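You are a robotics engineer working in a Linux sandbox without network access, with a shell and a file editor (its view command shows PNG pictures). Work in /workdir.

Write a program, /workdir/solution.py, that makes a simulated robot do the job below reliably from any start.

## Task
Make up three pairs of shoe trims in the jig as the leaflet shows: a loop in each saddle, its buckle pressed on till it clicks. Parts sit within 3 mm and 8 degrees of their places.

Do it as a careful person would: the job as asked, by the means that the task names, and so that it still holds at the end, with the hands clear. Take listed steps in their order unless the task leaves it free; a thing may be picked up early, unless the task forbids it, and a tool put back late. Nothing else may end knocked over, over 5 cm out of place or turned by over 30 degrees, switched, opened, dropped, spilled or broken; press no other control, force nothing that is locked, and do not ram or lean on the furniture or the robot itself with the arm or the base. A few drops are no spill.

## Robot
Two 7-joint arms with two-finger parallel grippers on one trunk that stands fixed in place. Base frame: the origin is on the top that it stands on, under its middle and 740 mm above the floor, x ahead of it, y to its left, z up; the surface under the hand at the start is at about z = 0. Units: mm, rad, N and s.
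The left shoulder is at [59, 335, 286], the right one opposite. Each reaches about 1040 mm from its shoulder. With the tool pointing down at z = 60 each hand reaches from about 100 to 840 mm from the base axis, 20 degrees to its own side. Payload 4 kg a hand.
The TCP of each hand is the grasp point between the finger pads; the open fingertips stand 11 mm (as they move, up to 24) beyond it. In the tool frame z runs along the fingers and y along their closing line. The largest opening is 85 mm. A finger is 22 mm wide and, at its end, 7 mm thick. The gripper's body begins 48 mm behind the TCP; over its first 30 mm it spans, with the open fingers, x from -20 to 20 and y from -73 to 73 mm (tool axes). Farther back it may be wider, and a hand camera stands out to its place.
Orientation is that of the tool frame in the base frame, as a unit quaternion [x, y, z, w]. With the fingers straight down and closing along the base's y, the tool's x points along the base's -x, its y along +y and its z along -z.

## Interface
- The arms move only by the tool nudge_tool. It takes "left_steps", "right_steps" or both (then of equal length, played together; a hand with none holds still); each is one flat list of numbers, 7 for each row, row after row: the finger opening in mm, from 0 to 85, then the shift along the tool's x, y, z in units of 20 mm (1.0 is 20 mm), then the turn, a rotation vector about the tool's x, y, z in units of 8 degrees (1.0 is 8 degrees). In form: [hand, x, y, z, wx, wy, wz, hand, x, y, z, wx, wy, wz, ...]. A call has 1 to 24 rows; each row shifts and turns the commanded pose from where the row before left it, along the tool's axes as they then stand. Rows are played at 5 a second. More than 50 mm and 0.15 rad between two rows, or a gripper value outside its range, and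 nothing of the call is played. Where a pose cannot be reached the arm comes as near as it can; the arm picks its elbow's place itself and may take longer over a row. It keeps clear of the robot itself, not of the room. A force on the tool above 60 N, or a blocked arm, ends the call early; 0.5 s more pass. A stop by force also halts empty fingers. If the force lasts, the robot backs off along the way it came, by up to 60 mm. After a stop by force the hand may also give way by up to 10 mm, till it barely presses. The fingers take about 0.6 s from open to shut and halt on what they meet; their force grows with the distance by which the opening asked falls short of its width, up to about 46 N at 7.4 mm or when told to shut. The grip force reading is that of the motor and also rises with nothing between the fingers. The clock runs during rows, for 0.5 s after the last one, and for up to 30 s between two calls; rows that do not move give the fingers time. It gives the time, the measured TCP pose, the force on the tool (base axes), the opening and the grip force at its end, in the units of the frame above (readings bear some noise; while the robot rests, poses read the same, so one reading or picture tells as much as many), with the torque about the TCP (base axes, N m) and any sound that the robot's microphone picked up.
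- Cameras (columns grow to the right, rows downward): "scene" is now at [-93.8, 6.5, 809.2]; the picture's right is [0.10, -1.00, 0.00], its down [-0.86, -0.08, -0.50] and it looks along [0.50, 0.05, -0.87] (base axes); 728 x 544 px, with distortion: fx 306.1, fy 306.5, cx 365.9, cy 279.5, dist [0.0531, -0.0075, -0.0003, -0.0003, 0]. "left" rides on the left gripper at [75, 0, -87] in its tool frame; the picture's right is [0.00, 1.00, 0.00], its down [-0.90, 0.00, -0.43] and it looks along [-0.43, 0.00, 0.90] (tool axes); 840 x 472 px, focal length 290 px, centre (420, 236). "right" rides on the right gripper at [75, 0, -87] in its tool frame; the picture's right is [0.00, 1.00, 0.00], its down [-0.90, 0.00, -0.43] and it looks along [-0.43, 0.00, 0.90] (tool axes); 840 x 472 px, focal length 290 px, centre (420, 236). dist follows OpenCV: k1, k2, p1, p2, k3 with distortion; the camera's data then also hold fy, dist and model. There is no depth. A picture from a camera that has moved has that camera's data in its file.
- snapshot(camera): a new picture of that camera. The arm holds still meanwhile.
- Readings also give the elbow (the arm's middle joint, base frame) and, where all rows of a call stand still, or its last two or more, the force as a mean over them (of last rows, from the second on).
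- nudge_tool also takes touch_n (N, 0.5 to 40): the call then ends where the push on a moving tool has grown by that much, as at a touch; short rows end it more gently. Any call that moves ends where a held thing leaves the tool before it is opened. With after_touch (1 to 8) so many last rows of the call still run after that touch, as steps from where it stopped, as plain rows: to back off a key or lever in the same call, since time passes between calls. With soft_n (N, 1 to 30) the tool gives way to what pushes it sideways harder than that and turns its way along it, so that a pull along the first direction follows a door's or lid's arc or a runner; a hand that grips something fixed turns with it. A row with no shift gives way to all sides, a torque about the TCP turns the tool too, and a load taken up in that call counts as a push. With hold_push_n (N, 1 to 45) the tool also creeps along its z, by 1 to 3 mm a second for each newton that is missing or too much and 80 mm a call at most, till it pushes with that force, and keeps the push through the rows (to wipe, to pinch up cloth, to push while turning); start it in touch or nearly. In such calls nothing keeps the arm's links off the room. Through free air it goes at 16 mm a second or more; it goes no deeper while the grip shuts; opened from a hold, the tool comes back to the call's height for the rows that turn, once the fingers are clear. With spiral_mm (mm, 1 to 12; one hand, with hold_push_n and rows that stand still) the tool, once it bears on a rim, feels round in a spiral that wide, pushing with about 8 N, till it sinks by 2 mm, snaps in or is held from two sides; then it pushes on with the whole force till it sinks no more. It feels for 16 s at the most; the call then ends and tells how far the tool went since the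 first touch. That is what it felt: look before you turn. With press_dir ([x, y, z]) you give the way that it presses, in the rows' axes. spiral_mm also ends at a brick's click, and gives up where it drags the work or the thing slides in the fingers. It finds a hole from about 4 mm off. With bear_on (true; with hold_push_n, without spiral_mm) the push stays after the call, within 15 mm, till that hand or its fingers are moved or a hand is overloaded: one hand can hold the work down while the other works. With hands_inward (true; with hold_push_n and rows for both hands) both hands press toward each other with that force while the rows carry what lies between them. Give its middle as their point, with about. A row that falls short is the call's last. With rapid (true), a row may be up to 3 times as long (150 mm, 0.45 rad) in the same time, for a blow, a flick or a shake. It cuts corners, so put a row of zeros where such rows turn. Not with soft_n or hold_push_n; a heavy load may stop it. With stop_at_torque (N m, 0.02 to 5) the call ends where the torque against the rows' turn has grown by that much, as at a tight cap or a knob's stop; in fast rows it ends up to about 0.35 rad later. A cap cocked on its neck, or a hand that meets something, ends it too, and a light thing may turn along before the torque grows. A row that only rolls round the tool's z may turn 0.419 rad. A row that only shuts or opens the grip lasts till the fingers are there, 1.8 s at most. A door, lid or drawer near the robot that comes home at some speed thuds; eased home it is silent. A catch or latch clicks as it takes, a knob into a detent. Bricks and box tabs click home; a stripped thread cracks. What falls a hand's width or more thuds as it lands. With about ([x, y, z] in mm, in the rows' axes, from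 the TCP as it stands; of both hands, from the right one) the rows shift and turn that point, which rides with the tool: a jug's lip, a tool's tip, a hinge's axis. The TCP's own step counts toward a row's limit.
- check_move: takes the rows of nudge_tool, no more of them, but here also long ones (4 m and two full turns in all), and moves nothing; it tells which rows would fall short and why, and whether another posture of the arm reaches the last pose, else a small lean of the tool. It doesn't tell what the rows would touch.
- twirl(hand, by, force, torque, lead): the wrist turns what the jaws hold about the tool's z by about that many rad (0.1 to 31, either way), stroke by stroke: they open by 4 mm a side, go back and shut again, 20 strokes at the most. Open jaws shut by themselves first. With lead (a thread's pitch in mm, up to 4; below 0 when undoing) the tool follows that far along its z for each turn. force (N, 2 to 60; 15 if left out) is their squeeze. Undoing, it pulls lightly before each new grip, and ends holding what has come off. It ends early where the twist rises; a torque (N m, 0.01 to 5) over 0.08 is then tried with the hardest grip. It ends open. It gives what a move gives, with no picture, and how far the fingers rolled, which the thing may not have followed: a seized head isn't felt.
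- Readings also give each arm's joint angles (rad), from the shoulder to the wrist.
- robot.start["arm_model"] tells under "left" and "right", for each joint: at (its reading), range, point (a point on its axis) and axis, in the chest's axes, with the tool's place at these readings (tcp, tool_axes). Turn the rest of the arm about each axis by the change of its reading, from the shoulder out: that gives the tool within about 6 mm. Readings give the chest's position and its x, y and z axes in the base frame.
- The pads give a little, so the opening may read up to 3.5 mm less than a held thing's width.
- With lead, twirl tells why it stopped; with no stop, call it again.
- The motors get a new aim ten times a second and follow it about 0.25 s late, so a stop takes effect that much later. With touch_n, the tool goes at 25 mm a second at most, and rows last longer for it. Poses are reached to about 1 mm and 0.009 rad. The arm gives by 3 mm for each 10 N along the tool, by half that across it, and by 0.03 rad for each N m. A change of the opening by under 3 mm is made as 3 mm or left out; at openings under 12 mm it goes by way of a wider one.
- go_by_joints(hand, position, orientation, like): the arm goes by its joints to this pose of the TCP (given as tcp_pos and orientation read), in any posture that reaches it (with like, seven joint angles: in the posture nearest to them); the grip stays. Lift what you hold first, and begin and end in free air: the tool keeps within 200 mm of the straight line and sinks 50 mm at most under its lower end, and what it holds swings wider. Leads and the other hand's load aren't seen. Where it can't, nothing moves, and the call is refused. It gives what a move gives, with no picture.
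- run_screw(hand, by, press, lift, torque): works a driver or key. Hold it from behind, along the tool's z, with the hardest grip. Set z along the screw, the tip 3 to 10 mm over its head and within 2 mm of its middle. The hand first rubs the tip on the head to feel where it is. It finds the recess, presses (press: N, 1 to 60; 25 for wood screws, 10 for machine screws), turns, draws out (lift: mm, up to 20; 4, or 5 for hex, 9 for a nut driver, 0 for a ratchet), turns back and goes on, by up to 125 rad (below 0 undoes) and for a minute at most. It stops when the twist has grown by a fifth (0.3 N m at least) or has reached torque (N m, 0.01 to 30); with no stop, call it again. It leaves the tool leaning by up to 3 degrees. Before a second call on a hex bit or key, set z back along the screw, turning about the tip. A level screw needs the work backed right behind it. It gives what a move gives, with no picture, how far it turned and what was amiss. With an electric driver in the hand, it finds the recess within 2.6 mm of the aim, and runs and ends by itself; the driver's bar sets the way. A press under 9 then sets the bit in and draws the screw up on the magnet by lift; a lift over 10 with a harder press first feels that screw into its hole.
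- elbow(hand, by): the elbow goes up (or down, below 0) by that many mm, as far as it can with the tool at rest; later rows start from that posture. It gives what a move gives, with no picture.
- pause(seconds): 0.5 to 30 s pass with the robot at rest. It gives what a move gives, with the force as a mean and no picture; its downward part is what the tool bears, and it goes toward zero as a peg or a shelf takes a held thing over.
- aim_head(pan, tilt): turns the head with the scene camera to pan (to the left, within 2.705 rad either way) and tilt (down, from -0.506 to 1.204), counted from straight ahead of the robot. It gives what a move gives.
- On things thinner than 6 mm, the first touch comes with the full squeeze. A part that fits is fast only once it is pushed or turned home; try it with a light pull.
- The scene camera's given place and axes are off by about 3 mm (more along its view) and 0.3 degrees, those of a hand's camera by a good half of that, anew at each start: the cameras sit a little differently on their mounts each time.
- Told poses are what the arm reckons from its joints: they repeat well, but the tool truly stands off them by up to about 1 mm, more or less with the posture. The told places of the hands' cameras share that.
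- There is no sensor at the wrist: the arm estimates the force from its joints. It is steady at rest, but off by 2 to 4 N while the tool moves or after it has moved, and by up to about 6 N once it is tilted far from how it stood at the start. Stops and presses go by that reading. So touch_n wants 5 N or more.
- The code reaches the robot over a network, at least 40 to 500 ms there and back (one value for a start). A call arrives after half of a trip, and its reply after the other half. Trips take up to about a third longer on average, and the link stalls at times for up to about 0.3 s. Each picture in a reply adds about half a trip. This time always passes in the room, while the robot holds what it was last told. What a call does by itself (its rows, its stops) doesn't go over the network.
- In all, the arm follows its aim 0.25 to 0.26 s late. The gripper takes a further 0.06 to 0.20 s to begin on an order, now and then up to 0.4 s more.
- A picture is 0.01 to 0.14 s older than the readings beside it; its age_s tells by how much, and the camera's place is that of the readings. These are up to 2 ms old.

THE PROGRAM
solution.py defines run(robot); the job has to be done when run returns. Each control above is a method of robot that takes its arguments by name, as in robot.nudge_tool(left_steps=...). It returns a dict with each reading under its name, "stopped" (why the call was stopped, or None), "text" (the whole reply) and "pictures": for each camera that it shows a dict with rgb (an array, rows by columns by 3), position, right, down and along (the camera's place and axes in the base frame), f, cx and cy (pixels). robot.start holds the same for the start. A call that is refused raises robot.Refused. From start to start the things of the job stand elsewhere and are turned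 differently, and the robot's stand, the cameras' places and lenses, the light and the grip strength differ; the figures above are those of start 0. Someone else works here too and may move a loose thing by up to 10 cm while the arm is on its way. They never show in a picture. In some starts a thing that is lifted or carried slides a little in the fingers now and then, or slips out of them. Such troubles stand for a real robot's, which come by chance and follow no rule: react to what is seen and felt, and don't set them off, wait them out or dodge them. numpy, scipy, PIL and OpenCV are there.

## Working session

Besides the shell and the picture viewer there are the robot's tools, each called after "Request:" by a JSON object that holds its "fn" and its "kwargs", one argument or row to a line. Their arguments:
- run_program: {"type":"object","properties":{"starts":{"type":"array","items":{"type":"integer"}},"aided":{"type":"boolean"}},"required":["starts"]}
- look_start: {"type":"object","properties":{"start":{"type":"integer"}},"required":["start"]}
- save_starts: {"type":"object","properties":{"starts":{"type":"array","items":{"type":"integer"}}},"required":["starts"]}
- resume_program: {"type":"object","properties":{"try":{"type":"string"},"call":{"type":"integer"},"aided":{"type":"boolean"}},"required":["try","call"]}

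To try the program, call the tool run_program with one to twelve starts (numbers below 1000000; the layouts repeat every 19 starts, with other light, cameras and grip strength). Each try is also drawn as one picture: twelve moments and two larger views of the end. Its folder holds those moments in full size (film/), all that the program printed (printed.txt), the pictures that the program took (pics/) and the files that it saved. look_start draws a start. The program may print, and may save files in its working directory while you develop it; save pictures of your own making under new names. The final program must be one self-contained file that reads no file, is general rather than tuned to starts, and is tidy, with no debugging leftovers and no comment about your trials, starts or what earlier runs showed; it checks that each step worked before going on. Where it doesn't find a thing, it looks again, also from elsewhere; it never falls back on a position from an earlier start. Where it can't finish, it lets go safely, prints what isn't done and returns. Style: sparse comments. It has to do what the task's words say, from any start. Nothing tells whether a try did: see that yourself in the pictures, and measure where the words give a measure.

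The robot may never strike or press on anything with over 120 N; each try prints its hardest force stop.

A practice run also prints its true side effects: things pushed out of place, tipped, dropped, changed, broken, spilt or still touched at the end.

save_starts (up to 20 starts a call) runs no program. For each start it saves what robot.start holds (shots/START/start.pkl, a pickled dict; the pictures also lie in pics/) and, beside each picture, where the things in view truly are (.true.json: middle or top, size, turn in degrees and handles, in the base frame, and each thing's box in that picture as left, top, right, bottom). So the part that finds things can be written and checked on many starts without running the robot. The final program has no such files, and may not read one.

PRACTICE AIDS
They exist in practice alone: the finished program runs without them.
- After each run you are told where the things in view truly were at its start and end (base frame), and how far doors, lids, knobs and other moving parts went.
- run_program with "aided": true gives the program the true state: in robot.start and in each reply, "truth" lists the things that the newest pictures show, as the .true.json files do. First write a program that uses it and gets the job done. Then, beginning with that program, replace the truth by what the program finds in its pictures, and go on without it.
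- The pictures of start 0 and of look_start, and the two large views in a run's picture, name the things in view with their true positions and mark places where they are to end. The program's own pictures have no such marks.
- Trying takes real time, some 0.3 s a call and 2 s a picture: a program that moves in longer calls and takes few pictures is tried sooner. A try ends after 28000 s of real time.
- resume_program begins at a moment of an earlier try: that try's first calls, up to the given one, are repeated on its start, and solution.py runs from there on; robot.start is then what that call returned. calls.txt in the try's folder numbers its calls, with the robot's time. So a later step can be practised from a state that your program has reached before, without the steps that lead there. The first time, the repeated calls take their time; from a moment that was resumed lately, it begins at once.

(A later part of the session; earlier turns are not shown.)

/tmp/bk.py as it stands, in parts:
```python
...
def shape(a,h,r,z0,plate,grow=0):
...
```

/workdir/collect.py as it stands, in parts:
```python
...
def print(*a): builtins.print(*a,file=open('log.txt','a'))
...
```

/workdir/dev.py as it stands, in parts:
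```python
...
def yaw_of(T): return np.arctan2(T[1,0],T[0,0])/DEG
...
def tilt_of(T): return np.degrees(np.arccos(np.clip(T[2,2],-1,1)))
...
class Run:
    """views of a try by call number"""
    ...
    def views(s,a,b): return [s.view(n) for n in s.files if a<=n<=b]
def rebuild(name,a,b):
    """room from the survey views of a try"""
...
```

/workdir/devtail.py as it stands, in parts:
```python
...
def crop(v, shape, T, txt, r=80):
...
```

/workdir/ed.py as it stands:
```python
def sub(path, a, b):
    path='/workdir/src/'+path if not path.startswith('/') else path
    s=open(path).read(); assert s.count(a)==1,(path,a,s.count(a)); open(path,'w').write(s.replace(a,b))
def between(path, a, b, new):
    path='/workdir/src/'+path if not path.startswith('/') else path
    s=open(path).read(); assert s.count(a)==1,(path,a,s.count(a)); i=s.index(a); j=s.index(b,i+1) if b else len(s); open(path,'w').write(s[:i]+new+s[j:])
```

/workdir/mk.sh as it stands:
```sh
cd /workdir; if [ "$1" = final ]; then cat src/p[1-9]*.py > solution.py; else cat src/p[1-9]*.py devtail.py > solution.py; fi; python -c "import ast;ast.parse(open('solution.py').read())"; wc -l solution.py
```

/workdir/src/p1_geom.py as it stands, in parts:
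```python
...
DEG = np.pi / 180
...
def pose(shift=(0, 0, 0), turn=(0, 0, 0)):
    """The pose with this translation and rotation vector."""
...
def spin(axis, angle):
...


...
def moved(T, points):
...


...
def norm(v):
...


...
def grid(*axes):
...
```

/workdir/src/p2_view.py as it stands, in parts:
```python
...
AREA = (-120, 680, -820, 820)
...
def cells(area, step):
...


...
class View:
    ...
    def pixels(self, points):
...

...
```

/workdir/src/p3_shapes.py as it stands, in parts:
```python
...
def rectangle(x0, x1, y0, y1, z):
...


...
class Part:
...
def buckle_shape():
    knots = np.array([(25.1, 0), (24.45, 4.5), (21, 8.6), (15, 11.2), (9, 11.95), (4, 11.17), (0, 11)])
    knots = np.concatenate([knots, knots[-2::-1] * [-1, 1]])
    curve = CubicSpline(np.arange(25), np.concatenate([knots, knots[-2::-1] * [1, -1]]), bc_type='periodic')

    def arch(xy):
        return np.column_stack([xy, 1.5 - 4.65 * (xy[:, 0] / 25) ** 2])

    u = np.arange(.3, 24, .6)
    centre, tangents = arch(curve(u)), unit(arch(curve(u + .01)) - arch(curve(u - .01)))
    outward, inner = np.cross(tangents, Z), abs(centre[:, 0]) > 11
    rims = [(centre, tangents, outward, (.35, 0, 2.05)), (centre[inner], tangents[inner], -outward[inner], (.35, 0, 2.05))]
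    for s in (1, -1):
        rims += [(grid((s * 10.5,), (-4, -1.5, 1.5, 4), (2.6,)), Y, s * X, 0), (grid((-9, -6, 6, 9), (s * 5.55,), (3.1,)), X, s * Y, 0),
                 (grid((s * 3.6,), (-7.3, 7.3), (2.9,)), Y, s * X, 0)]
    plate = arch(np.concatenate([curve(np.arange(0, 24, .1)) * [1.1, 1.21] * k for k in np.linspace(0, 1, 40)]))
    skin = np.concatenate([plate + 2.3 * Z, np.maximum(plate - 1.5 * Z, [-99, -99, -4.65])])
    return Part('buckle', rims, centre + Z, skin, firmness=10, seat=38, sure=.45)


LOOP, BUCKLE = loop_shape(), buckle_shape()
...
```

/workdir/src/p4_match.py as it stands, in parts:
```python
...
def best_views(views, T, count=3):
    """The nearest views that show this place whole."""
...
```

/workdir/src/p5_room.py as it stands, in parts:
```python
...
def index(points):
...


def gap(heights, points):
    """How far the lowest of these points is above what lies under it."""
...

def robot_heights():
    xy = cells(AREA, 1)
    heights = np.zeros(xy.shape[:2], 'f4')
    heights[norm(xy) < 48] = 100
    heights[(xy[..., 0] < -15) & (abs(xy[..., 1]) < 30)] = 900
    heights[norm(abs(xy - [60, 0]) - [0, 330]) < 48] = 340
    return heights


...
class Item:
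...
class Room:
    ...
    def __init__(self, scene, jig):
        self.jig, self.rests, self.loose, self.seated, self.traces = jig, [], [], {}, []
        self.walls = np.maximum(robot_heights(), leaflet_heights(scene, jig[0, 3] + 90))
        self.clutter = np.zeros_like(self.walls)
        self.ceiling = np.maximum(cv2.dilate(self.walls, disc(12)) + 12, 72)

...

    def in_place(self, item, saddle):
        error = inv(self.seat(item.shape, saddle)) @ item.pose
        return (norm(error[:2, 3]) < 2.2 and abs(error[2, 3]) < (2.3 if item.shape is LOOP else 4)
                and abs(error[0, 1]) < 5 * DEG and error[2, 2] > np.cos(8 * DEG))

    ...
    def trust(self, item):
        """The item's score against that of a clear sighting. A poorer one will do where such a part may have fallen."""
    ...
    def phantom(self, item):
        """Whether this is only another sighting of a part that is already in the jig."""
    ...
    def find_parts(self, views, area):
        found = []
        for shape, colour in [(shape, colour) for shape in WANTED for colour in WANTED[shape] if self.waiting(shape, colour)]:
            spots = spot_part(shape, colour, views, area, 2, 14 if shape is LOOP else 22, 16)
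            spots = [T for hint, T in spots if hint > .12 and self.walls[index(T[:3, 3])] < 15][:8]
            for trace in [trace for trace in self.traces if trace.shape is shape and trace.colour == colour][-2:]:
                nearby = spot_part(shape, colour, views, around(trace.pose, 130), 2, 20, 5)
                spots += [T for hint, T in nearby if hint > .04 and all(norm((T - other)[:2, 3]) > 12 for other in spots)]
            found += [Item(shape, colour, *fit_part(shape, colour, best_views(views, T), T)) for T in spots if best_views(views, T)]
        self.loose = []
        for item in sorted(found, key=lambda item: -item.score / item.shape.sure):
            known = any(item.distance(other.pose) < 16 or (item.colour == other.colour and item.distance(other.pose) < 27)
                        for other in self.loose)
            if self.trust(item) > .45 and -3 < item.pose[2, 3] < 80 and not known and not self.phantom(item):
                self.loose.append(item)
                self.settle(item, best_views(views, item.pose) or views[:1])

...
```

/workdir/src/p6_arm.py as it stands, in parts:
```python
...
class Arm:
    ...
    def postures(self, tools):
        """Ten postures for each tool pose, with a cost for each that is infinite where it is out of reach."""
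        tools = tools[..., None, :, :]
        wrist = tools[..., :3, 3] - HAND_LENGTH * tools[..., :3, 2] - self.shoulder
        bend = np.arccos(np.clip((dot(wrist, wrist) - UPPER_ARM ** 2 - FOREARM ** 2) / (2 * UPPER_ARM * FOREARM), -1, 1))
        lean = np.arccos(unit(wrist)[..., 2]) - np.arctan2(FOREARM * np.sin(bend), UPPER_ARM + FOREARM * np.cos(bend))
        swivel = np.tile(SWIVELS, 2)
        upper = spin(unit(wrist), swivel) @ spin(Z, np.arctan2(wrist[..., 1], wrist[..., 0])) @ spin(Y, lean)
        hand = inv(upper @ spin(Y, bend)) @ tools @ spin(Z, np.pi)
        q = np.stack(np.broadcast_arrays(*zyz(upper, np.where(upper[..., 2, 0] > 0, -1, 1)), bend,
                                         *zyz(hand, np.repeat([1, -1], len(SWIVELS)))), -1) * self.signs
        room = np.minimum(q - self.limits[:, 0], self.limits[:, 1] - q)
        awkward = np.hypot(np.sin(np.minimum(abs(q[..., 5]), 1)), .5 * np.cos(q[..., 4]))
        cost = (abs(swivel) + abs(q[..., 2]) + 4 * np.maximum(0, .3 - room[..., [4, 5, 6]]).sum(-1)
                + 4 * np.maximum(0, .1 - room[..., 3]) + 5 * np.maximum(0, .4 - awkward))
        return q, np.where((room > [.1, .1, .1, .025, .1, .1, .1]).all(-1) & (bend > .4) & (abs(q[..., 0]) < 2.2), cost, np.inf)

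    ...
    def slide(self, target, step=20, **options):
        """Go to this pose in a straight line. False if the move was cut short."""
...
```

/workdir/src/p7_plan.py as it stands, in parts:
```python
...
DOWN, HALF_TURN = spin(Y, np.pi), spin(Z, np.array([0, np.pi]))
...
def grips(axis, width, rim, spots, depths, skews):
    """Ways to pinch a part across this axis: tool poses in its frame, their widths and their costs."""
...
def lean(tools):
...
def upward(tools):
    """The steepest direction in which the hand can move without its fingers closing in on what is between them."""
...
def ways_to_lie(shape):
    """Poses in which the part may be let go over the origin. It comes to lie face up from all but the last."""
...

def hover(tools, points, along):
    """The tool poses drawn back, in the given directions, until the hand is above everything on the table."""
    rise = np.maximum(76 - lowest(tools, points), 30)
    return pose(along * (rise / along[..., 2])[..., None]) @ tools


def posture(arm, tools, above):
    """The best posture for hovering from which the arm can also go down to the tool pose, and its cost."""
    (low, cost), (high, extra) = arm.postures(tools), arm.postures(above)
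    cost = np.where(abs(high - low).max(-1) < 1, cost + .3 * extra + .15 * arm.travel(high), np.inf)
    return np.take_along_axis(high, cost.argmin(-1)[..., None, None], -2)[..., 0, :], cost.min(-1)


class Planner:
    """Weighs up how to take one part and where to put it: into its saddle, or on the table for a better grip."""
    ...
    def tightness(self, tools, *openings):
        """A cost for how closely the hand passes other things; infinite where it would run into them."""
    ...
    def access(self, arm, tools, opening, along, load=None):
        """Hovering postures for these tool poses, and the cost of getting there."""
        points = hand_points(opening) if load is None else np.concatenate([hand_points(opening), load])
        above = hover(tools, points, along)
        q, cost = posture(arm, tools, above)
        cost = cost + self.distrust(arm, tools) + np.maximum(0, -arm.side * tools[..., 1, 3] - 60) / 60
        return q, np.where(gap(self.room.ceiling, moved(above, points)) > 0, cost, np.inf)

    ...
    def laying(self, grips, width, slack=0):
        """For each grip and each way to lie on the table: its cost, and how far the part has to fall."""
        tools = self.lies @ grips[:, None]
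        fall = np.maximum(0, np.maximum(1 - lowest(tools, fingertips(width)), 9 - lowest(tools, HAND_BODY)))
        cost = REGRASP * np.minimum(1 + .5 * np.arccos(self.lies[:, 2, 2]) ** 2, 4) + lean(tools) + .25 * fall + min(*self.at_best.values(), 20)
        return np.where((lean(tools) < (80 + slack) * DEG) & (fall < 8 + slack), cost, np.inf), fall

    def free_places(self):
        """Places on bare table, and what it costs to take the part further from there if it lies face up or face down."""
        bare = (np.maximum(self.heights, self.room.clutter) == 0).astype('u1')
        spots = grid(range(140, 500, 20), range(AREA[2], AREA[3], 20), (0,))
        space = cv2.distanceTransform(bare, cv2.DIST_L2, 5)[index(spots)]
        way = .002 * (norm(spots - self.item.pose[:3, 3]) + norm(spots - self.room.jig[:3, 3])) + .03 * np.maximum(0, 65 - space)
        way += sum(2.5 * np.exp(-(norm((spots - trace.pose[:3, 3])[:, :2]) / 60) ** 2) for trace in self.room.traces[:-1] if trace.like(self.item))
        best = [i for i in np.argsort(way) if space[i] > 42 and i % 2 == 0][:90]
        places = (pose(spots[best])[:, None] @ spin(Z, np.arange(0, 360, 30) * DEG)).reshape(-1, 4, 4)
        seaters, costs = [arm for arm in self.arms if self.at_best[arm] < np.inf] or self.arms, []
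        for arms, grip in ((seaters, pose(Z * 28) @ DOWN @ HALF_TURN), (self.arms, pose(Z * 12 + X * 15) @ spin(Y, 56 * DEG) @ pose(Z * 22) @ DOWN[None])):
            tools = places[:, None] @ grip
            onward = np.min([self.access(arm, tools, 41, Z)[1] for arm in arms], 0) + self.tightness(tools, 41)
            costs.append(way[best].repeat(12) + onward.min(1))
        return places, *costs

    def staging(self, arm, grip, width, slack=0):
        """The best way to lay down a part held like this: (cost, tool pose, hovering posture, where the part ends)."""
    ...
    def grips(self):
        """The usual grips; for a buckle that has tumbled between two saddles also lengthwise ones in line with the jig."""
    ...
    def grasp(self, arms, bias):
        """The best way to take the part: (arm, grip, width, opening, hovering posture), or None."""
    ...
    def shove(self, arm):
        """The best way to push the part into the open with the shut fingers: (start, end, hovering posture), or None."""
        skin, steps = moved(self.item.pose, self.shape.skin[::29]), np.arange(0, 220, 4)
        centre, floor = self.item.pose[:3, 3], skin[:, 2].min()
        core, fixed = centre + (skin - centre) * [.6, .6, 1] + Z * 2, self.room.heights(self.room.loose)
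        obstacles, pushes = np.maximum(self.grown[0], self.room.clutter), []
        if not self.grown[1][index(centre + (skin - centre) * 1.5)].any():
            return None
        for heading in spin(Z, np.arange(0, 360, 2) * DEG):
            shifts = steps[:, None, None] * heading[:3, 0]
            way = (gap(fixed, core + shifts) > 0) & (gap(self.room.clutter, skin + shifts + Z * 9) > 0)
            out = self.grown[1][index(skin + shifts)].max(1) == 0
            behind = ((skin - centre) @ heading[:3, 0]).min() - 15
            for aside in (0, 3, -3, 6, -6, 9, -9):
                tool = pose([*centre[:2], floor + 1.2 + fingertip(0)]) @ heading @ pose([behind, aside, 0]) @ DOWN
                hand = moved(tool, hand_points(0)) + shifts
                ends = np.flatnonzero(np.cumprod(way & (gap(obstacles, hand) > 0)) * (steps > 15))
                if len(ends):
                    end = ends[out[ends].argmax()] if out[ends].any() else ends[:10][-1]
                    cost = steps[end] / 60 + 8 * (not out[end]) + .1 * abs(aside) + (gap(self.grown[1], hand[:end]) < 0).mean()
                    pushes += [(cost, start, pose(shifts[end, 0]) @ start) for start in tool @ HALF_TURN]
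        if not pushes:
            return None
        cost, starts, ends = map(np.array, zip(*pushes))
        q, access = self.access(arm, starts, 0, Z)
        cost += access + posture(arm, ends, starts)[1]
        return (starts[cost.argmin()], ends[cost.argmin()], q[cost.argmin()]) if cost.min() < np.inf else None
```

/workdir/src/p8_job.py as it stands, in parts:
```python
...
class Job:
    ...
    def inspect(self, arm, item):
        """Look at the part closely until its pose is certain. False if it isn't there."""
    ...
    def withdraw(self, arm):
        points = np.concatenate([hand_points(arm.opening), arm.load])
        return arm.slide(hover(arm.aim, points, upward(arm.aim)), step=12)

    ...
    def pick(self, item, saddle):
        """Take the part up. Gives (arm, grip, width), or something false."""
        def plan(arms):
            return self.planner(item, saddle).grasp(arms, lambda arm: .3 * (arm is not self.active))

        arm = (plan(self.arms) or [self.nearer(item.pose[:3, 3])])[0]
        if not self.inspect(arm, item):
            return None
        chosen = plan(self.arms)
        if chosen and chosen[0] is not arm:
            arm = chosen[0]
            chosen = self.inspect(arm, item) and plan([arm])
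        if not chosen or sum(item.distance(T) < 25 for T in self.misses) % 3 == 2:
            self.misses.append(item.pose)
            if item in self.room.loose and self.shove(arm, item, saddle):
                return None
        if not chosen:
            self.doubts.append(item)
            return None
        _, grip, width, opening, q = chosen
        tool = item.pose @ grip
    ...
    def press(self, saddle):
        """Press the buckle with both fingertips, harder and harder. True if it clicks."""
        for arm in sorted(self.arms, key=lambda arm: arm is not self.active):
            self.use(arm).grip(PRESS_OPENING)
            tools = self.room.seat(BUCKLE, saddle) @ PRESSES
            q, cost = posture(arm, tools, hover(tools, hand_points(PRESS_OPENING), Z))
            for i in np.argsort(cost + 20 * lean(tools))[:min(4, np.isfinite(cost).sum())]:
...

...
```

```bash
cd /workdir; ./cz 032_start39 | cut -c1-190 | tail -32; echo; ./cz 032_start40 | cut -c1-190 | tail -22
```

```text
#151 blackL [431 569 30] y86 t173 i:False S sitsT A11 
#191 blackL [352 213 12] y178 t151 i:0.84 t152 e[-0 0 0]153 p:L w66/38 REF laid [480 500 6] y-30 t0 
#215 blackL [166 396 7] y12 t3 i:0.78 t1 e[0 -0 0]0 p:L w29/26 CHAOS (([-145, 295, 6 ]), -166, 0) S 
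#287 redL [204 36 18] y87 t0 i:0.84 t1 e[-0 0 0]0 p:L w66/6 laid [360 -60 6] y60 t0 
#333 tanL [162 133 4] y89 t171 i:0.75 t178 e[0 0 0]179 p:L w29/59 REF REF REF F:lay_aside1401 REF REF laid [480 380 6] y60 t0 
#414 redL [360 -60 6] y60 t0 i:0.78 t0 e[-0 1 0 ]0 p:L w29/1 insT sitsT* A6 
#448 blackB [158 -158 22] y-2 t0 i:0.58 t0 e[0 1 -0]0 LEFT p:L w29/0 S 
#597 blackB [52 -54 3] y-3 t180 i:0.44 t180 e[-0 -1 -1]180 F:shove1347 SHOVE  [40 -51 3] 
#619 blackB [40 -51 3] y-4 t180 i:0.43 t180 e[-0 -1 -1]180 SHOVE None 
#631 blackB [44 -52 3] y-1 t180 i:0.46 t180 e[-1 -1 -1]180 SHOVE None 
#643 blackB [43 -52 3] y-0 t180 i:0.41 t180 e[-1 -1 1]180 SHOVE None 
#655 blackB [410 577 31] y91 t0 i:False 
#660 blackB [43 -52 6] y-0 t180 i:0.43 t180 e[-1 -1 -1]180 SHOVE None S 
#698 blackB [-44 -19 24] y9 t0 i:False 
#707 blackB [-74 -1 32] y170 t114 REF REF REF i:0.27 SHOVE None 
#723 blackB [-51 -34 45] y-164 t0 i:0.20 SHOVE None 
#734 blackB [-37 37 24] y1 t14 i:False 
#734 blackB [43 -52 3] y0 t180 i:0.40 SHOVE None S 
#771 blackB [-35 -26 19] y172 t55 i:0.20 SHOVE None 
#782 blackB [-62 -22 20] y166 t60 i:False REF S 
#819 blackB [412 582 27] y44 t145 i:False 
#864 goldB [247 -176 22] y179 t0 i:0.63 p:R w29/6 insT sitsT 60N pressT sitsT* A1 
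#911 blackB [-66 -63 16] y80 t0 REF REF REF REF REF REF REF REF REF REF REF REF REF REF REF REF REF REF REF REF REF REF REF REF REF REF REF REF REF REF REF REF REF REF REF REF REF REF REF RE
#1003 blackB [-31 49 23] y131 t0 REF LEFT REF REF REF REF REF REF REF REF REF i:0.21 SHOVE None 
#1032 blackB [-17 17 49] y-147 t172 i:0.19 SHOVE None REF S 
#1080 blackB [-75 15 21] y90 t150 REF REF REF REF REF REF REF REF REF REF REF REF REF REF REF REF REF REF REF REF REF REF REF REF i:0.30 SHOVE None 
#1123 blackB [-29 -12 9] y23 t17 i:0.21 SHOVE None 
#1141 blackB [-61 -13 21] y-2 t151 i:False S 
#1167 blackB [-5 -25 26] y167 t93 i:0.23 SHOVE None REF S 
#1213 blackB [-30 -15 7] y24 t149 i:False S 
#1255 blackB [-76 14 22 ] y78 t148 REF REF REF REF REF REF REF REF REF REF REF REF REF REF REF REF REF REF REF REF REF REF REF REF REF REF REF REF REF REF REF REF REF REF REF REF REF REF REF
END calls 1404 time 2842 real 2649 cpu 272 rss 308

#530 blackB [400 -460 4] y30 t0 i:0.62 t0 e[-0 1 -0]0 p:R w29/0 laid [300 -500 4] y30 t0 
#550 blackB [300 -500 4] y30 t0 i:0.62 t0 e[-0 1 -0]0 p:R w29/0 CHAOS {} S 
#595 blackB [313 -547 3] y47 t180 i:0.47 p:R w29/60 REF REF LEFT F:lay_aside1401 F:put_back1414 laid [314 -546 3] y46 t180 S 
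#647 blackB [497 -389 3] y-4 t180 i:0.36 t180 e[-0 0 -1]180 i:0.56 t180 e[0 -1 -1]180 SHOVE None 
#667 blackB [496 -391 3] y-4 t180 i:0.49 t180 e[0 1 -1]180 i:0.57 t180 e[0 -1 -1]180 SHOVE None 
#689 blackB [496 -391 3] y175 t180 i:0.38 t180 e[-0 0 -1]180 i:0.52 t180 e[1 -1 -1]180 SHOVE None 
#710 blackB [497 -391 3] y-4 t180 i:0.50 t180 e[0 1 -1]180 i:0.56 t180 e[0 -1 -1]180 SHOVE None 
#732 blackB [496 -391 3] y-4 t180 i:0.37 t180 e[-0 1 -1]180 i:0.53 t180 e[1 -1 -1]180 SHOVE None S 
#779 blackB [429 433 34] y87 t0 i:False S 
#814 blackB [432 470 17] y90 t16 i:False 
#824 blackB [429 427 24] y87 t0 i:False S S 
#886 blackB [433 521 28 ] y87 t9 i:False 
#897 silverB [203 -303 9] y21 t180 i:0.40 t180 e[-1 0 -1]180 i:0.49 t180 e[0 -2 -1]180 F:shove1347 SHOVE  [206 -307 9] 
#923 silverB [206 -307 9] y20 t180 i:0.37 t180 e[-1 1 -1]180 i:0.45 t180 e[0 -2 -1]180 F:shove1347 SHOVE  [138 -349 10 ] 
#954 silverB [138 -349 10 ] y21 t180 i:0.45 p:R w29/54 laid [440 -260 3] y90 t180 
#982 silverB [440 -260 3] y90 t180 i:0.37 t180 e[-1 0 -1]180 p:R w29/60 REF REF 60N F:lay_aside1401 REF REF F:lay_aside1401 REF REF F:lay_aside1401 REF REF F:lay_aside1401 REF REF F:lay_asid
#1026 silverB [439 -259 3] y91 t180 i:0.37 t180 e[-1 1 -1]180 p:R w29/60 LEFT F:lay_aside1401 F:put_back1414 laid [438 -256 3] y93 t180 S 
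#1075 silverB [234 445 23] y71 t42 i:False 
#1079 silverB [462 -180 4] y30 t0 i:0.21 t0 e[-0 0 -0]0 p:R w29/0 insT sitsF S sitsT* A3 
#1147 silverB [257 -49 41] y-172 t18 i:0.40 t14 e[0 -0 0]16 p:L w29/15 CHAOS (([-44 , -30, 17 ]), 163, 180) S sitsT* A3 
#1201 silverB [266 -81 18] y163 t180 i:0.27 t180 e[-1 1 -1]180 p:R w55/0 LEFT F:lay_aside1401 F:put_back1414 laid [265 -80 15] y164 t180 
END calls 1228 time 2801 real 2663 cpu 276 rss 308
```

```bash
cd /workdir; rm -rf bak/src_d; cp -r src bak/src_d; python - <<'E'
from ed import *
sub('p5_room.py','''def robot_heights():
    xy = cells(AREA, 1)
    heights = np.zeros(xy.shape[:2], 'f4')
    heights[norm(xy) < 48] = 100
''','''def fixed_heights():
    """The robot's own feet and trunk, and a fence round the work area that keeps the hands off the wall."""
    xy = cells(AREA, 1)
    heights = np.zeros(xy.shape[:2], 'f4')
    heights[(xy[..., 0] > AREA[1] - 20) | (abs(xy[..., 1]) > AREA[3] - 5)] = 2000
    heights[norm(xy) < 48] = 100
''')
sub('p5_room.py','np.maximum(robot_heights(),','np.maximum(fixed_heights(),')
sub('p6_arm.py','''+ 4 * np.maximum(0, .1 - room[..., 3]) + 5 * np.maximum(0, .4 - awkward))''','''+ 4 * np.maximum(0, .1 - room[..., 3]) + 5 * np.maximum(0, .4 - awkward) + 1.2 * (q[..., 5] < 0) * abs(q[..., 4]))''')
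sub('p5_room.py','''            spots = [T for hint, T in spots if hint > .12 and self.walls[index(T[:3, 3])] < 15][:8]
''','''            spots = [T for hint, T in spots if hint > .12 and self.on_table(T)][:8]
''')
sub('p5_room.py','''if hint > .04 and all(norm''','''if hint > .04 and self.on_table(T) and all(norm''')
sub('p5_room.py','''    def in_place(self''','''    def on_table(self, T):
        return T[0, 3] > 5 and self.walls[index(T[:3, 3])] < 15

    def in_place(self''')
sub('p5_room.py','''if self.trust(item) > .45 and -3 < item.pose[2, 3] < 80 and not known and not self.phantom(item):''','''if self.trust(item) > .45 and self.on_table(item.pose) and -3 < item.pose[2, 3] < 80 and not known and not self.phantom(item):''')
between('p8_job.py','''        if not self.inspect(arm, item):
            return None
        chosen = plan(self.arms)''','''        if not chosen or sum(''','''        for turn in range(3):
            if not self.inspect(arm, item):
                return None
            chosen = (turn > 0 and plan([arm])) or (turn < 2 and plan(self.arms))
            if not chosen or chosen[0] is arm:
                break
            arm = chosen[0]
''')
sub('p3_shapes.py','''    skin = np.concatenate([plate + 2.3 * Z, np.maximum(plate - 1.5 * Z, [-99, -99, -4.65])])''','''    ridges = arch(grid(range(-9, 10), range(-4, 5))) + 3 * Z
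    skin = np.concatenate([plate + 2.3 * Z, ridges, np.maximum(plate - 1.5 * Z, [-99, -99, -4.65])])''')
E
cat /tmp/pl.py | head -30; ls runs/032_start39/pics | wc -l; cat > /tmp/a.py <<'E'
from dev import *
r=Run('032_start39'); V=r.views(560,630)
T=pose([20,-20,5])
vs=best_views(V,T,6)
im=Image.new('RGB',(1260,840))
for k,v in enumerate(vs):
    u=v.pixels(T[None,:3,3])[0].astype(int); R=140
    c=Image.fromarray(v.rgb); d=ImageDraw.Draw(c)
    for z,col in((0,(0,255,0)),):
        d.polygon([tuple(p) for p in v.pixels(rectangle(-50,50,-50,50,z)[:,0])],outline=col)
    c=c.crop((u[0]-R,u[1]-R,u[0]+R,u[1]+R)).resize((420,420),Image.BICUBIC); ImageDraw.Draw(c).text((2,2),str(v.n)); im.paste(c,(k%3*420,k//3*420))
im.save('/tmp/a.png')
E
python /tmp/a.py
```

```text
exec(open('/workdir/dev.py').read())
class R: pass
def fake(n):
    r=R(); r.start=pickle.load(open(f'/workdir/shots/{n}/start.pkl','rb')); return r
def room_of(n):
    f=f'/tmp/room{n}.pkl'; d=dataset(n); sc=View(d['scene'],Lens()); sc.lens.learn_table([sc]); room=Room(sc,d['jig'])
    V=d['survey']+d['cal']; jy=int(d['jig'][1,3]); area=(30,560,max(jy-560,-800),jy+560)
    if os.path.exists(f):
        room.rests,L=pickle.load(open(f,'rb')); room.loose=[Item(LOOP if a=='loop' else BUCKLE,*b) for a,*b in L]
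    else:
        room.find_rests(V,area); room.find_parts(V,area); pickle.dump((room.rests,[(i.shape.name,i.colour,i.pose,i.score) for i in room.loose]),open(f,'wb'))
    room.find_clutter(V,area); return d,room
if __name__=='__main__':
  for n in map(int,sys.argv[1:]):
    d,room=room_of(n); r=fake(n); arms=[Arm(r,'left'),Arm(r,'right')]; t0=time.time(); out=[]
    for it in room.loose:
        t=min((t for t in d['things'] if t['name'] in KINDS),key=lambda t:norm(it.pose[:3,3]-t['centre']))
        if norm(it.pose[:3,3]-t['centre'])>10: continue
        k=WANTED[it.shape].index(it.colour)+3; P=Planner(room,arms,it,k,[]); p=P.grasp(arms,lambda a:0)
        if p is None: out.append(f'NONE {it.shape.name} {t["centre"]} {t["tilt"]}'); continue
        arm,G,w,o,q=p; di=P.seating(arm,G[None])[1].min(); ti=P.tightness((it.pose@G)[None],w,o)[0]
        if di==np.inf or ti>1 or o-w<9:
            s=f'{it.shape.name} {t["centre"]} t{t["tilt"]} {arm.name} w{w:.0f} m{(o-w)/2} lean {lean(it.pose@G)/DEG:.0f}/{lean(G)/DEG:.0f} tight {ti:.1f} '
            if di==np.inf: c,T,_=P.staging(arm,G,w); s+=f'stage {c:.1f} {T[:3,3].round()} t{tilt_of(T):.0f}'
            out.append(s)
    print(n,'%.0fs'%(time.time()-t0),len(room.loose),'\n   '.join(['']+out),flush=True)
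766
```

View /tmp/a.png

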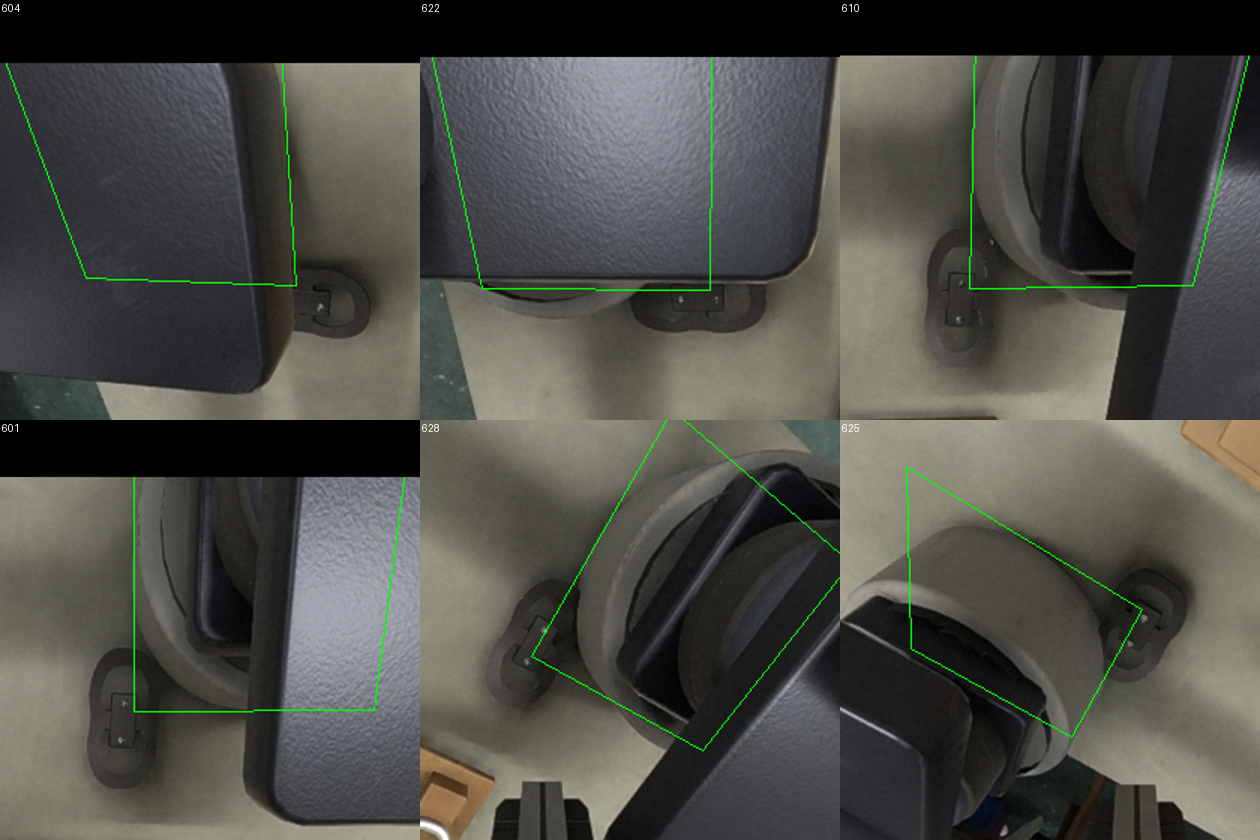

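```bash
cd /workdir; python - <<'E'
from ed import *
sub('p5_room.py','''    heights[norm(xy) < 48] = 100
''','''    heights[(norm(xy) < 48) | (abs(xy) < 40).all(-1)] = 100
''')
between('p7_plan.py','def hover(','def posture(','')
sub('p5_room.py','''    def on_table(self''','''    def hover(self, tools, points, along):
        """The tool poses drawn back, in the given directions, until the hand is above all that is near."""
        rise = np.clip(4 - gap(self.ceiling, moved(tools, points)), 30, 150)
        return pose(along * (rise / along[..., 2])[..., None]) @ tools

    def on_table(self''')
sub('p7_plan.py','above = hover(tools','above = self.room.hover(tools')
sub('p8_job.py','arm.slide(hover(','arm.slide(self.room.hover(')
sub('p8_job.py','above = hover(','above = self.room.hover(')
sub('p8_job.py','tools, hover(','tools, self.room.hover(')
sub('p7_plan.py','''        if not self.grown[1][index(centre + (skin - centre) * 1.5)].any():
            return None
''','''        space = np.minimum(cv2.distanceTransform((self.grown[1] == 0).astype('u1'), cv2.DIST_L2, 3), 10)
        if space[index(skin)].min() == 10:
            return None
''')
sub('p7_plan.py','''            out = self.grown[1][index(skin + shifts)].max(1) == 0
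''','''            room = space[index(skin + shifts)].mean(1)
            costs = np.where(room == 10, steps / 60, 12 - .4 * room + abs(steps - 50) / 60)
''')
sub('p7_plan.py','''(gap(obstacles, hand) > 0)) * (steps > 15))
                if len(ends):
                    end = ends[out[ends].argmax()] if out[ends].any() else ends[:10][-1]
                    cost = steps[end] / 60 + 8 * (not out[end]) + .1''','''(gap(obstacles, hand) > 0)) * (steps > 15) * (room >= room[0]))
                if len(ends):
                    end = ends[costs[ends].argmin()]
                    cost = costs[end] + .1''')
sub('p7_plan.py','** 2, 4) + lean','** 2, 3.4) + lean')
E
cat > /tmp/a.py <<'E'
from dev import *
def show(room,arms,it,k,F=[]):
    t0=time.time(); P=Planner(room,arms,it,k,F); p=P.grasp(arms,lambda a:0)
    if p is None:
        s=[P.shove(a) for a in arms]; print(it.pose[:3,3],'NONE',[x and (x[0][:2,3].round(),(x[1]-x[0])[:2,3].round()) for x in s]); return
    arm,G,w,o,q=p; c,tool,q2,pl=P.staging(arm,G,w)
    print(it.pose[:3,3],arm.name,w,'lean %.0f'%(lean(it.pose@G)/DEG),'q',q,'stage %.1f'%c,pl is not None and (pl[:2,3].round(),round(tilt_of(pl))),q2,'%.0fs'%(time.time()-t0))
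def fd(x,y,a): return pose([x,y,0],Z*a*DEG)@ways_to_lie(BUCKLE)[-1]
r,room,arms,V=rebuild('032_start44',625,653); room.loose=[i for i in room.loose if i.score>.5 and i.pose[2,3]>15]
for x,y,a in((431,-200,126),(440,-180,150),(140,60,-60),(140,-60,0),(300,-460,30),(440,-300,120)):
    show(room,arms,Item(BUCKLE,'gold',fd(x,y,a)),5)
r,room,arms,V=rebuild('032_start39',560,597); print([(i.colour,i.pose[:3,3].round(),round(i.score,2)) for i in room.loose]); room.loose=[i for i in room.loose if i.score>.5 and i.pose[2,3]>15]
for x,y,a in((52,-54,-3),(43,-52,0),(70,-30,80),(70,30,20)):
    show(room,arms,Item(BUCKLE,'black',fd(x,y,a)),3)
    show(room,arms,Item(BUCKLE,'black',pose([x,y,4.7],Z*a*DEG)),3)
r,room,arms,V=rebuild('032_start47',462,492);  room.loose=[i for i in room.loose if i.score>.5 and i.pose[2,3]>15]
show(room,arms,Item(BUCKLE,'black',pose([301,-75,4.7],Z*9*DEG)),3);show(room,arms,Item(BUCKLE,'black',pose([322,-72,4.7],Z*14*DEG)),3)
E
python /tmp/a.py
```

```text
[ 431.   -200.      4.49] right 29.0 lean 0 q [ 0.34  0.5  -0.    1.99  0.    0.66  1.86] stage 21.9 (array([ 440., -300.]), 180) [ 0.08  0.47 -0.    2.02 -0.    0.65 -1.13] 0s
[ 440.   -180.      4.49] right 29.0 lean 0 q [ 0.38  0.52 -0.    1.94  0.    0.69 -0.9 ] stage 21.6 (array([ 440., -300.]), 180) [ 0.08  0.47 -0.    2.02 -0.    0.65  2.02] 0s
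[140.    60.     4.49] right 29.0 lean 0 q [ 1.37  0.5  -0.    1.97 -0.    0.67  0.73] stage 21.1 (array([140.,  60.]), 180) [ 1.37  0.5  -0.    1.97 -0.    0.67  1.77] 0s
[140.   -60.     4.49] left 29.0 lean 0 q [ 1.37  0.5   0.    1.97 -0.    0.67  1.77] stage 21.2 (array([140.,  60.]), 180) [ 1.28  0.32  0.    2.33 -0.    0.5   1.86] 0s
[ 300.   -460.      4.49] right 29.0 lean 60 q [ 0.23  0.98  0.32  1.7   0.26  1.41 -2.71] stage 14.8 (array([ 320., -420.]), 0) [ 0.35  0.82 -0.    1.95  0.6   1.3   0.24] 1s
[ 440.   -300.      4.49] right 29.0 lean 60 q [-0.4   1.06 -0.    1.38 -0.55  1.63  2.74] stage 14.5 (array([ 440., -300.]), 0) [ 0.67  0.89 -0.    1.73  0.75  1.37  0.41] 1s
[('red', array([267.,  37.,  33.]), np.float64(0.95)), ('gold', array([ 247., -175.,   23.]), np.float64(0.63)), ('gold', array([ 159., -113.,   23.]), np.float64(0.62)), ('black', array([267., 100.,  36.]), np.float64(0.87)), ('silver', array([355., 100.,  40.]), np.float64(0.59)), ('tan', array([267., 165.,  33.]), np.float64(0.84)), ('silver', array([160., -53.,  23.]), np.float64(0.56)), ('gold', array([355.,  37.,  39.]), np.float64(0.41)), ('black', array([ 68., 178.,  24.]), np.float64(0.25)), ('tan', array([378., 176.,   6.]), np.float64(0.34)), ('black', array([ 58., 135.,  38.]), np.float64(0.22)), ('black', array([ 70., 219.,   9.]), np.float64(0.31))]
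[ 52.   -54.     4.49] left 29.0 lean 18 q [ 1.33  0.46  0.    1.94 -0.4   0.88 -1.01] stage 25.8 (array([140., 100.]), 180) [ 0.9   0.37  0.    2.31 -0.39  0.7  -0.57] 0s
[ 52.  -54.    4.7] right 29.0 lean 18 q [ 1.24  0.27 -0.    2.28 -0.46  0.74  2.22] stage 12.2 (array([140.,  60.]), 0) [ 1.46  0.43 -0.    2.05  0.18  0.6   2.06] 0s
[ 43.   -52.     4.49] NONE [None, None]
[ 43.  -52.    4.7] NONE [None, None]
[ 70.   -30.     4.49] left 55.2 lean 6 q [ 1.45  0.47  0.    2.07 -0.17  0.64 -1.14] stage 24.8 (array([140., 100.]), 180) [1.28 0.32 0.   2.35 0.06 0.57 0.25] 0s
[ 70.  -30.    4.7] NONE [None, None]
[70.   30.    4.49] right 29.0 lean 60 q [ 1.02  1.02 -0.    1.51 -0.57  1.56  2.77] stage 17.6 (array([360., -60.]), 0) [-0.    0.76 -0.    2.35 -1.55  1.01 -0.04] 0s
[70.  30.   4.7] left 29.0 lean 0 q [ 1.54  0.35  0.    2.27  0.    0.52 -1.89] stage 11.5 (array([140.,  60.]), 0) [ 1.28  0.31  0.    2.32  0.    0.51 -1.81] 0s
[301.  -75.    4.7] NONE [(array([261., -68.]), array([28., -5.])), (array([261., -68.]), array([28., -5.]))]
[322.  -72.    4.7] NONE [(array([281., -68.]), array([40., -4.])), (array([281., -68.]), array([40., -4.]))]
```

```bash
cd /workdir; cat > /tmp/b.py <<'E'
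from dev import *
import dev
def fd(x,y,a): return pose([x,y,0],Z*a*DEG)@ways_to_lie(BUCKLE)[-1]
def parts(room,arms,it,k):
    P=Planner(room,arms,it,k,[]); g,w,c=P.grips(); out=[]
    for name,sel in(('flip',lean(it.pose@g)>45*DEG),('flat',lean(it.pose@g)<30*DEG)):
        P.grips=lambda:(g[sel],w[sel],c[sel]); p=P.grasp(arms,lambda a:0)
        if p is None: out.append(name+' none'); continue
        arm,G,W,o,q=p; T=(it.pose@G)[None]; i=abs(g-G).max((1,2)).argmin()
        st=P.staging(arm,G,W); a=P.access(arm,T,o,upward(T))[1][0]; t=P.tightness(T,W,(W+o)/2,o)[0]
        out.append('%s %s hold %.1f lean %.1f tight %.1f acc %.1f stage %.1f = %.1f ->%s y%.0f t%.0f'%(name,arm.name[0],c[i],lean(T)[0],t,a,st[0],c[i]+lean(T)[0]+t+a+st[0],st[3][:2,3],yaw_of(st[3]),tilt_of(st[3])))
    print(it.pose[:2,3],round(yaw_of(it.pose)),' | '.join(out))
r,room,arms,V=rebuild('032_start44',625,653); room.loose=[i for i in room.loose if i.score>.5 and i.pose[2,3]>15]
for x,y,a in((431,-200,126),(440,-180,150),(140,60,-60),(140,-60,0),(300,-460,30),(440,-300,120),(140,60,90),(140,60,0)):
    parts(room,arms,Item(BUCKLE,'gold',fd(x,y,a)),5)
E
python /tmp/b.py
```

```text
[ 431. -200.] 126 flip r hold 2.7 lean 0.9 tight 0.1 acc 1.6 stage 22.5 = 27.8 ->[ 480. -340.] y-90 t180 | flat r hold 0.0 lean 0.0 tight 0.2 acc 0.2 stage 21.9 = 22.4 ->[ 440. -300.] y-60 t180
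[ 440. -180.] 150 flip r hold 2.7 lean 0.9 tight 0.1 acc 2.8 stage 22.6 = 29.1 ->[ 480. -340.] y-90 t180 | flat r hold 0.0 lean 0.0 tight 0.2 acc 0.5 stage 21.6 = 22.4 ->[ 440. -300.] y-60 t180
[140.  60.] -60 flip l hold 2.7 lean 0.9 tight 0.1 acc 1.5 stage 22.5 = 27.7 ->[140.  60.] y0 t180 | flat r hold 0.0 lean 0.0 tight 0.2 acc 0.3 stage 21.1 = 21.7 ->[140.  60.] y0 t180
[140. -60.] 0 flip none | flat l hold 0.0 lean 0.0 tight 0.2 acc 0.2 stage 21.2 = 21.7 ->[140.  60.] y0 t180
[ 300. -460.] 30 flip r hold 2.4 lean 1.0 tight 0.0 acc 1.5 stage 14.8 = 19.8 ->[ 320. -420.] y60 t0 | flat r hold 0.0 lean 0.0 tight 0.2 acc 0.2 stage 22.1 = 22.6 ->[ 440. -300.] y-60 t180
[ 440. -300.] 120 flip r hold 2.4 lean 1.0 tight 0.0 acc 0.4 stage 14.5 = 18.3 ->[ 440. -300.] y-90 t0 | flat r hold 0.0 lean 0.0 tight 0.2 acc 0.2 stage 21.7 = 22.2 ->[ 440. -300.] y-60 t180
[140.  60.] 90 flip l hold 2.4 lean 1.0 tight 0.0 acc 2.1 stage 14.3 = 19.9 ->[140.  60.] y90 t0 | flat l hold 0.0 lean 0.0 tight 0.2 acc 0.3 stage 21.0 = 21.6 ->[140.  60.] y0 t180
[140.  60.] 0 flip r hold 2.7 lean 0.9 tight 0.1 acc 0.3 stage 21.9 = 25.9 ->[140.  60.] y0 t180 | flat l hold 0.0 lean 0.0 tight 0.2 acc 0.2 stage 21.0 = 21.4 ->[140.  60.] y0 t180
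```

```bash
cd /workdir; python - <<'E'
from ed import *
sub('p7_plan.py','** 2, 3.4) + lean','** 2, 3.7) + lean')
sub('p7_plan.py','''        for arms, grip in ((seaters, pose(Z * 28) @ DOWN @ HALF_TURN), (self.arms, pose(Z * 12 + X * 15) @ spin(Y, 56 * DEG) @ pose(Z * 22) @ DOWN[None])):''',
'''        for arms, grip in ((seaters, pose(Z * 28) @ DOWN @ HALF_TURN), (self.arms, pose([[25, 0, 23]], Y * 62 * DEG) @ DOWN)):''')
E
python /tmp/b.py; for n in 1 8 13; do python /tmp/t2.py $n; done
```

```text
[ 431. -200.] 126 flip r hold 2.7 lean 0.9 tight 0.1 acc 1.6 stage 24.1 = 29.4 ->[ 440. -260.] y-60 t180 | flat r hold 0.0 lean 0.0 tight 0.2 acc 0.2 stage 23.4 = 23.9 ->[ 440. -300.] y-60 t180
[ 440. -180.] 150 flip r hold 2.7 lean 0.9 tight 0.1 acc 2.8 stage 24.1 = 30.7 ->[ 440. -260.] y-60 t180 | flat r hold 0.0 lean 0.0 tight 0.2 acc 0.2 stage 23.4 = 23.9 ->[ 440. -180.] y90 t180
[140.  60.] -60 flip l hold 2.7 lean 0.9 tight 0.1 acc 1.5 stage 24.3 = 29.5 ->[420. 180.] y60 t180 | flat r hold 0.0 lean 0.0 tight 0.2 acc 0.3 stage 23.4 = 24.0 ->[140.  60.] y30 t180
[140. -60.] 0 flip none | flat l hold 0.0 lean 0.0 tight 0.2 acc 0.2 stage 23.2 = 23.6 ->[140. -60.] y-30 t180
[ 300. -460.] 30 flip r hold 2.4 lean 1.0 tight 0.0 acc 1.5 stage 14.8 = 19.8 ->[ 320. -420.] y60 t0 | flat r hold 0.0 lean 0.0 tight 0.2 acc 0.2 stage 23.5 = 23.9 ->[ 420. -420.] y120 t180
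[ 440. -300.] 120 flip r hold 2.4 lean 1.0 tight 0.0 acc 0.4 stage 14.5 = 18.3 ->[ 440. -300.] y-90 t0 | flat r hold 0.0 lean 0.0 tight 0.2 acc 0.2 stage 23.3 = 23.7 ->[ 440. -300.] y-60 t180
[140.  60.] 90 flip l hold 2.4 lean 1.0 tight 0.0 acc 2.1 stage 14.3 = 19.9 ->[140.  60.] y90 t0 | flat l hold 0.0 lean 0.0 tight 0.2 acc 0.3 stage 23.3 = 23.8 ->[420. 180.] y60 t180
[140.  60.] 0 flip r hold 2.7 lean 0.9 tight 0.1 acc 0.3 stage 24.6 = 28.6 ->[140.  60.] y30 t180 | flat l hold 0.0 lean 0.0 tight 0.2 acc 0.2 stage 23.3 = 23.7 ->[420. 180.] y60 t180
jig [312.28  98.52   0.  ]
jig [311.98 101.33  -0.  ]
jig [ 312.02 -300.83   -0.  ]Traceback (most recent call last):
  File "/tmp/t2.py", line 30, in <module>
    it=Item(sh,c,pose(xy,Z*rng.uniform(0,6.28))@ways_to_lie(sh)[-1]); story(it,2)
                                                                      ~~~~~^^^^^^
  File "/tmp/t2.py", line 17, in story
    qs,c=arm.postures(hover(T,pts,upward(T))); setq(arm,qs[np.argmin(np.where(c<np.inf,abs(qs-q).max(1),99))])
                      ^^^^^
NameError: name 'hover' is not defined. Did you mean: 'moved'?
Traceback (most recent call last):
  File "/tmp/t2.py", line 30, in <module>
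    it=Item(sh,c,pose(xy,Z*rng.uniform(0,6.28))@ways_to_lie(sh)[-1]); story(it,2)
                                                                      ~~~~~^^^^^^
  File "/tmp/t2.py", line 17, in story
    qs,c=arm.postures(hover(T,pts,upward(T))); setq(arm,qs[np.argmin(np.where(c<np.inf,abs(qs-q).max(1),99))])
                      ^^^^^
NameError: name 'hover' is not defined. Did you mean: 'moved'?
Traceback (most recent call last):
  File "/tmp/t2.py", line 30, in <module>
    it=Item(sh,c,pose(xy,Z*rng.uniform(0,6.28))@ways_to_lie(sh)[-1]); story(it,2)
                                                                      ~~~~~^^^^^^
  File "/tmp/t2.py", line 17, in story
    qs,c=arm.postures(hover(T,pts,upward(T))); setq(arm,qs[np.argmin(np.where(c<np.inf,abs(qs-q).max(1),99))])
                      ^^^^^
NameError: name 'hover' is not defined. Did you mean: 'moved'?
```

```bash
cd /workdir; sed -i 's/postures(hover(/postures(room.hover(/' /tmp/t2.py; for n in 1 8 13; do python /tmp/t2.py $n; done | cut -c1-190
```

```text
jig [312.28  98.52   0.  ]
buckle [335. -63.] y15: r29/0 r1>[360. -60.] t180/0 r1; l29/60 r2>[480. 340.] t62/58 r2; l29/0 r1 OK 1s
buckle [454. 320.] y1: r29/60 r2>[360. -60.] t62/58 r2; r29/0 r2 OK 1s
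buckle [ 423. -228.] y-97: r29/60 r2>[ 380. -220.] t62/58 r2; r29/0 r1 OK 1s
buckle [150. 353.] y-165: l29/60 r1>[480. 340.] t62/58 r2; l29/0 r1 OK 1s
buckle [479. 435.] y-113: l29/60 r2>[480. 340.] t62/58 r3; l29/0 r1 OK 1s
buckle [436. 402.] y129: l29/0 r1>[480. 380.] t180/0 r1; l29/60 r1>[480. 340.] t62/58 r2; l29/0 r1 OK 1s
buckle [171. 185.] y30: r29/0 r2>[ 380. -260.] t180/0 r1; r29/60 r1>[ 380. -220.] t62/58 r2; r29/0 r1 OK 1s
buckle [176. 362.] y21: r29/0 r2>[ 380. -260.] t180/0 r2; r29/60 r1>[ 380. -220.] t62/58 r2; r29/0 r1 OK 1s
buckle [116. 155.] y107: l29/60 r1>[480. 340.] t62/58 r2; l29/0 r1 OK 1s
loop [ 349. -112.] y-21: r29/42 r1>[380. -60.] t62/76 r2; r29/0 r2 OK 1s
loop [328. 445.] y-19: l29/48 r1>[480. 380.] t62/70 r2; l29/0 r1 OK 2s
loop [ 467. -241.] y-49: r66/0 r1>[ 360. -180.] t180/0 r2; r29/60 r1>[ 360. -180.] t62/58 r1; r29/0 r1 OK 2s
loop [472. 419.] y54: l29/42 r1>[480. 380.] t62/76 r2; l29/0 r1 OK 2s
jig [311.98 101.33  -0.  ]
buckle [  96. -237.] y-67: l55/12 r1>[140. -60.] t180/12 r1; r29/60 r1>[140. -60.] t62/58 r2; r29/0 r1 OK 1s
buckle [445. 176.] y-98: l55/6 r1>[140. -60.] t180/6 r1; l29/60 r1>[140.  20.] t62/58 r2; l29/0 r1 OK 1s
buckle [ 406. -247.] y-51: r29/60 r1>[ 420. -260.] t62/58 r2; r29/0 r1 OK 1s
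buckle [150. 356.] y-165: l29/60 r1>[140.  60.] t62/58 r2; l29/0 r1 OK 1s
buckle [  91. -162.] y-119: r29/60 r1>[140. -60.] t62/58 r2; r29/0 r1 OK 1s
buckle [233. 449.] y-7: l29/54 r1>[200. 300.] t180/54 r2; l29/60 r1>[140.  60.] t62/58 r2; l29/0 r1 OK 1s
buckle [134. 256.] y-171: l29/60 r1>[140.  60.] t62/58 r2; l29/0 r1 OK 1s
buckle [436. -90.] y-136: r29/0 r1>[140.  60.] t180/0 r1; r29/60 r1>[140.  60.] t62/58 r2; r29/0 r1 OK 1s
buckle [ 172. -212.] y146: r29/60 r1>[140. -60.] t62/58 r2; r29/0 r1 OK 1s
loop [ 159. -185.] y-151: r29/42 r1>[140.  20.] t62/76 r2; r29/0 r1 OK 2s
loop [160. 411.] y131: l29/60 r1>[140.  60.] t62/58 r2; l29/0 r1 OK 2s
loop [122. 192.] y-26: l66/24 r1>[140. 180.] t180/24 r1; l29/60 r1>[140.  60.] t62/58 r2; l29/0 r1 OK 2s
loop [246. 265.] y-104: l29/42 r1>[160. -60.] t62/76 r2; l29/0 r1 OK 2s
jig [ 312.02 -300.83   -0.  ]
buckle [  96. -639.] y-67: r29/0 r1>[ 220. -700.] t180/0 r1; r29/60 r1>[ 220. -700.] t62/58 r2; r29/0 r1 OK 1s
buckle [ 81. -51.] y12: r29/0 r1>[140.  60.] t180/0 r1; r29/60 r1>[420.  20.] t62/58 r2; r29/0 r2 OK 1s
buckle [ 372. -528.] y-49: r29/0 r1>[ 340. -700.] t180/0 r1; r29/60 r1>[ 380. -620.] t62/58 r2; r29/0 r1 OK 1s
buckle [ 130. -181.] y-127: l29/0 r1>[140.  60.] t180/0 r1; r29/60 r1>[420.  20.] t62/58 r2; r29/0 r2 OK 1s
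buckle [479.  36.] y-113: l29/0 r2>[440.  20.] t180/0 r1; l29/60 r2>[440.  20.] t62/58 r2; r29/0 r2 OK 1s
buckle [ 340. -169.] y140: r29/0 r1>[ 420. -100.] t180/0 r1; r29/60 r1>[420.  20.] t62/58 r2; r29/0 r2 OK 1s
buckle [ 134. -146.] y-171: l29/60 r1>[140.  60.] t62/58 r2; r29/0 r1 OK 1s
buckle [436.   3.] y129: r29/60 r2>[420.  20.] t62/58 r2; r29/0 r2 OK 1s
buckle [ 171. -215.] y30: l29/0 r1>[480.  20.] t180/0 r1; r29/60 r2>[480.  20.] t62/58 r1; r29/0 r2 OK 1s
loop [ 413. -100.] y86: r29/60 r2>[ 420. -140.] t62/58 r2; r29/0 r1 OK 2s
loop [ 431. -610.] y121: r29/42 r1>[ 420. -580.] t62/76 r2; r29/0 r1 OK 2s
loop [ 140. -336.] y-73: r29/54 r1>[ 420. -460.] t62/64 r2; r29/0 r1 OK 1s
loop [ 116. -245.] y107: r29/42 r1>[ 420. -580.] t62/76 r3; r29/0 r1 OK 1s
```

```bash
cd /workdir; sed -i 's/^LIMIT, CHAOS = .*/LIMIT, CHAOS = 2800, .2/' devtail.py; sh mk.sh
```

```text
1694 solution.py
```

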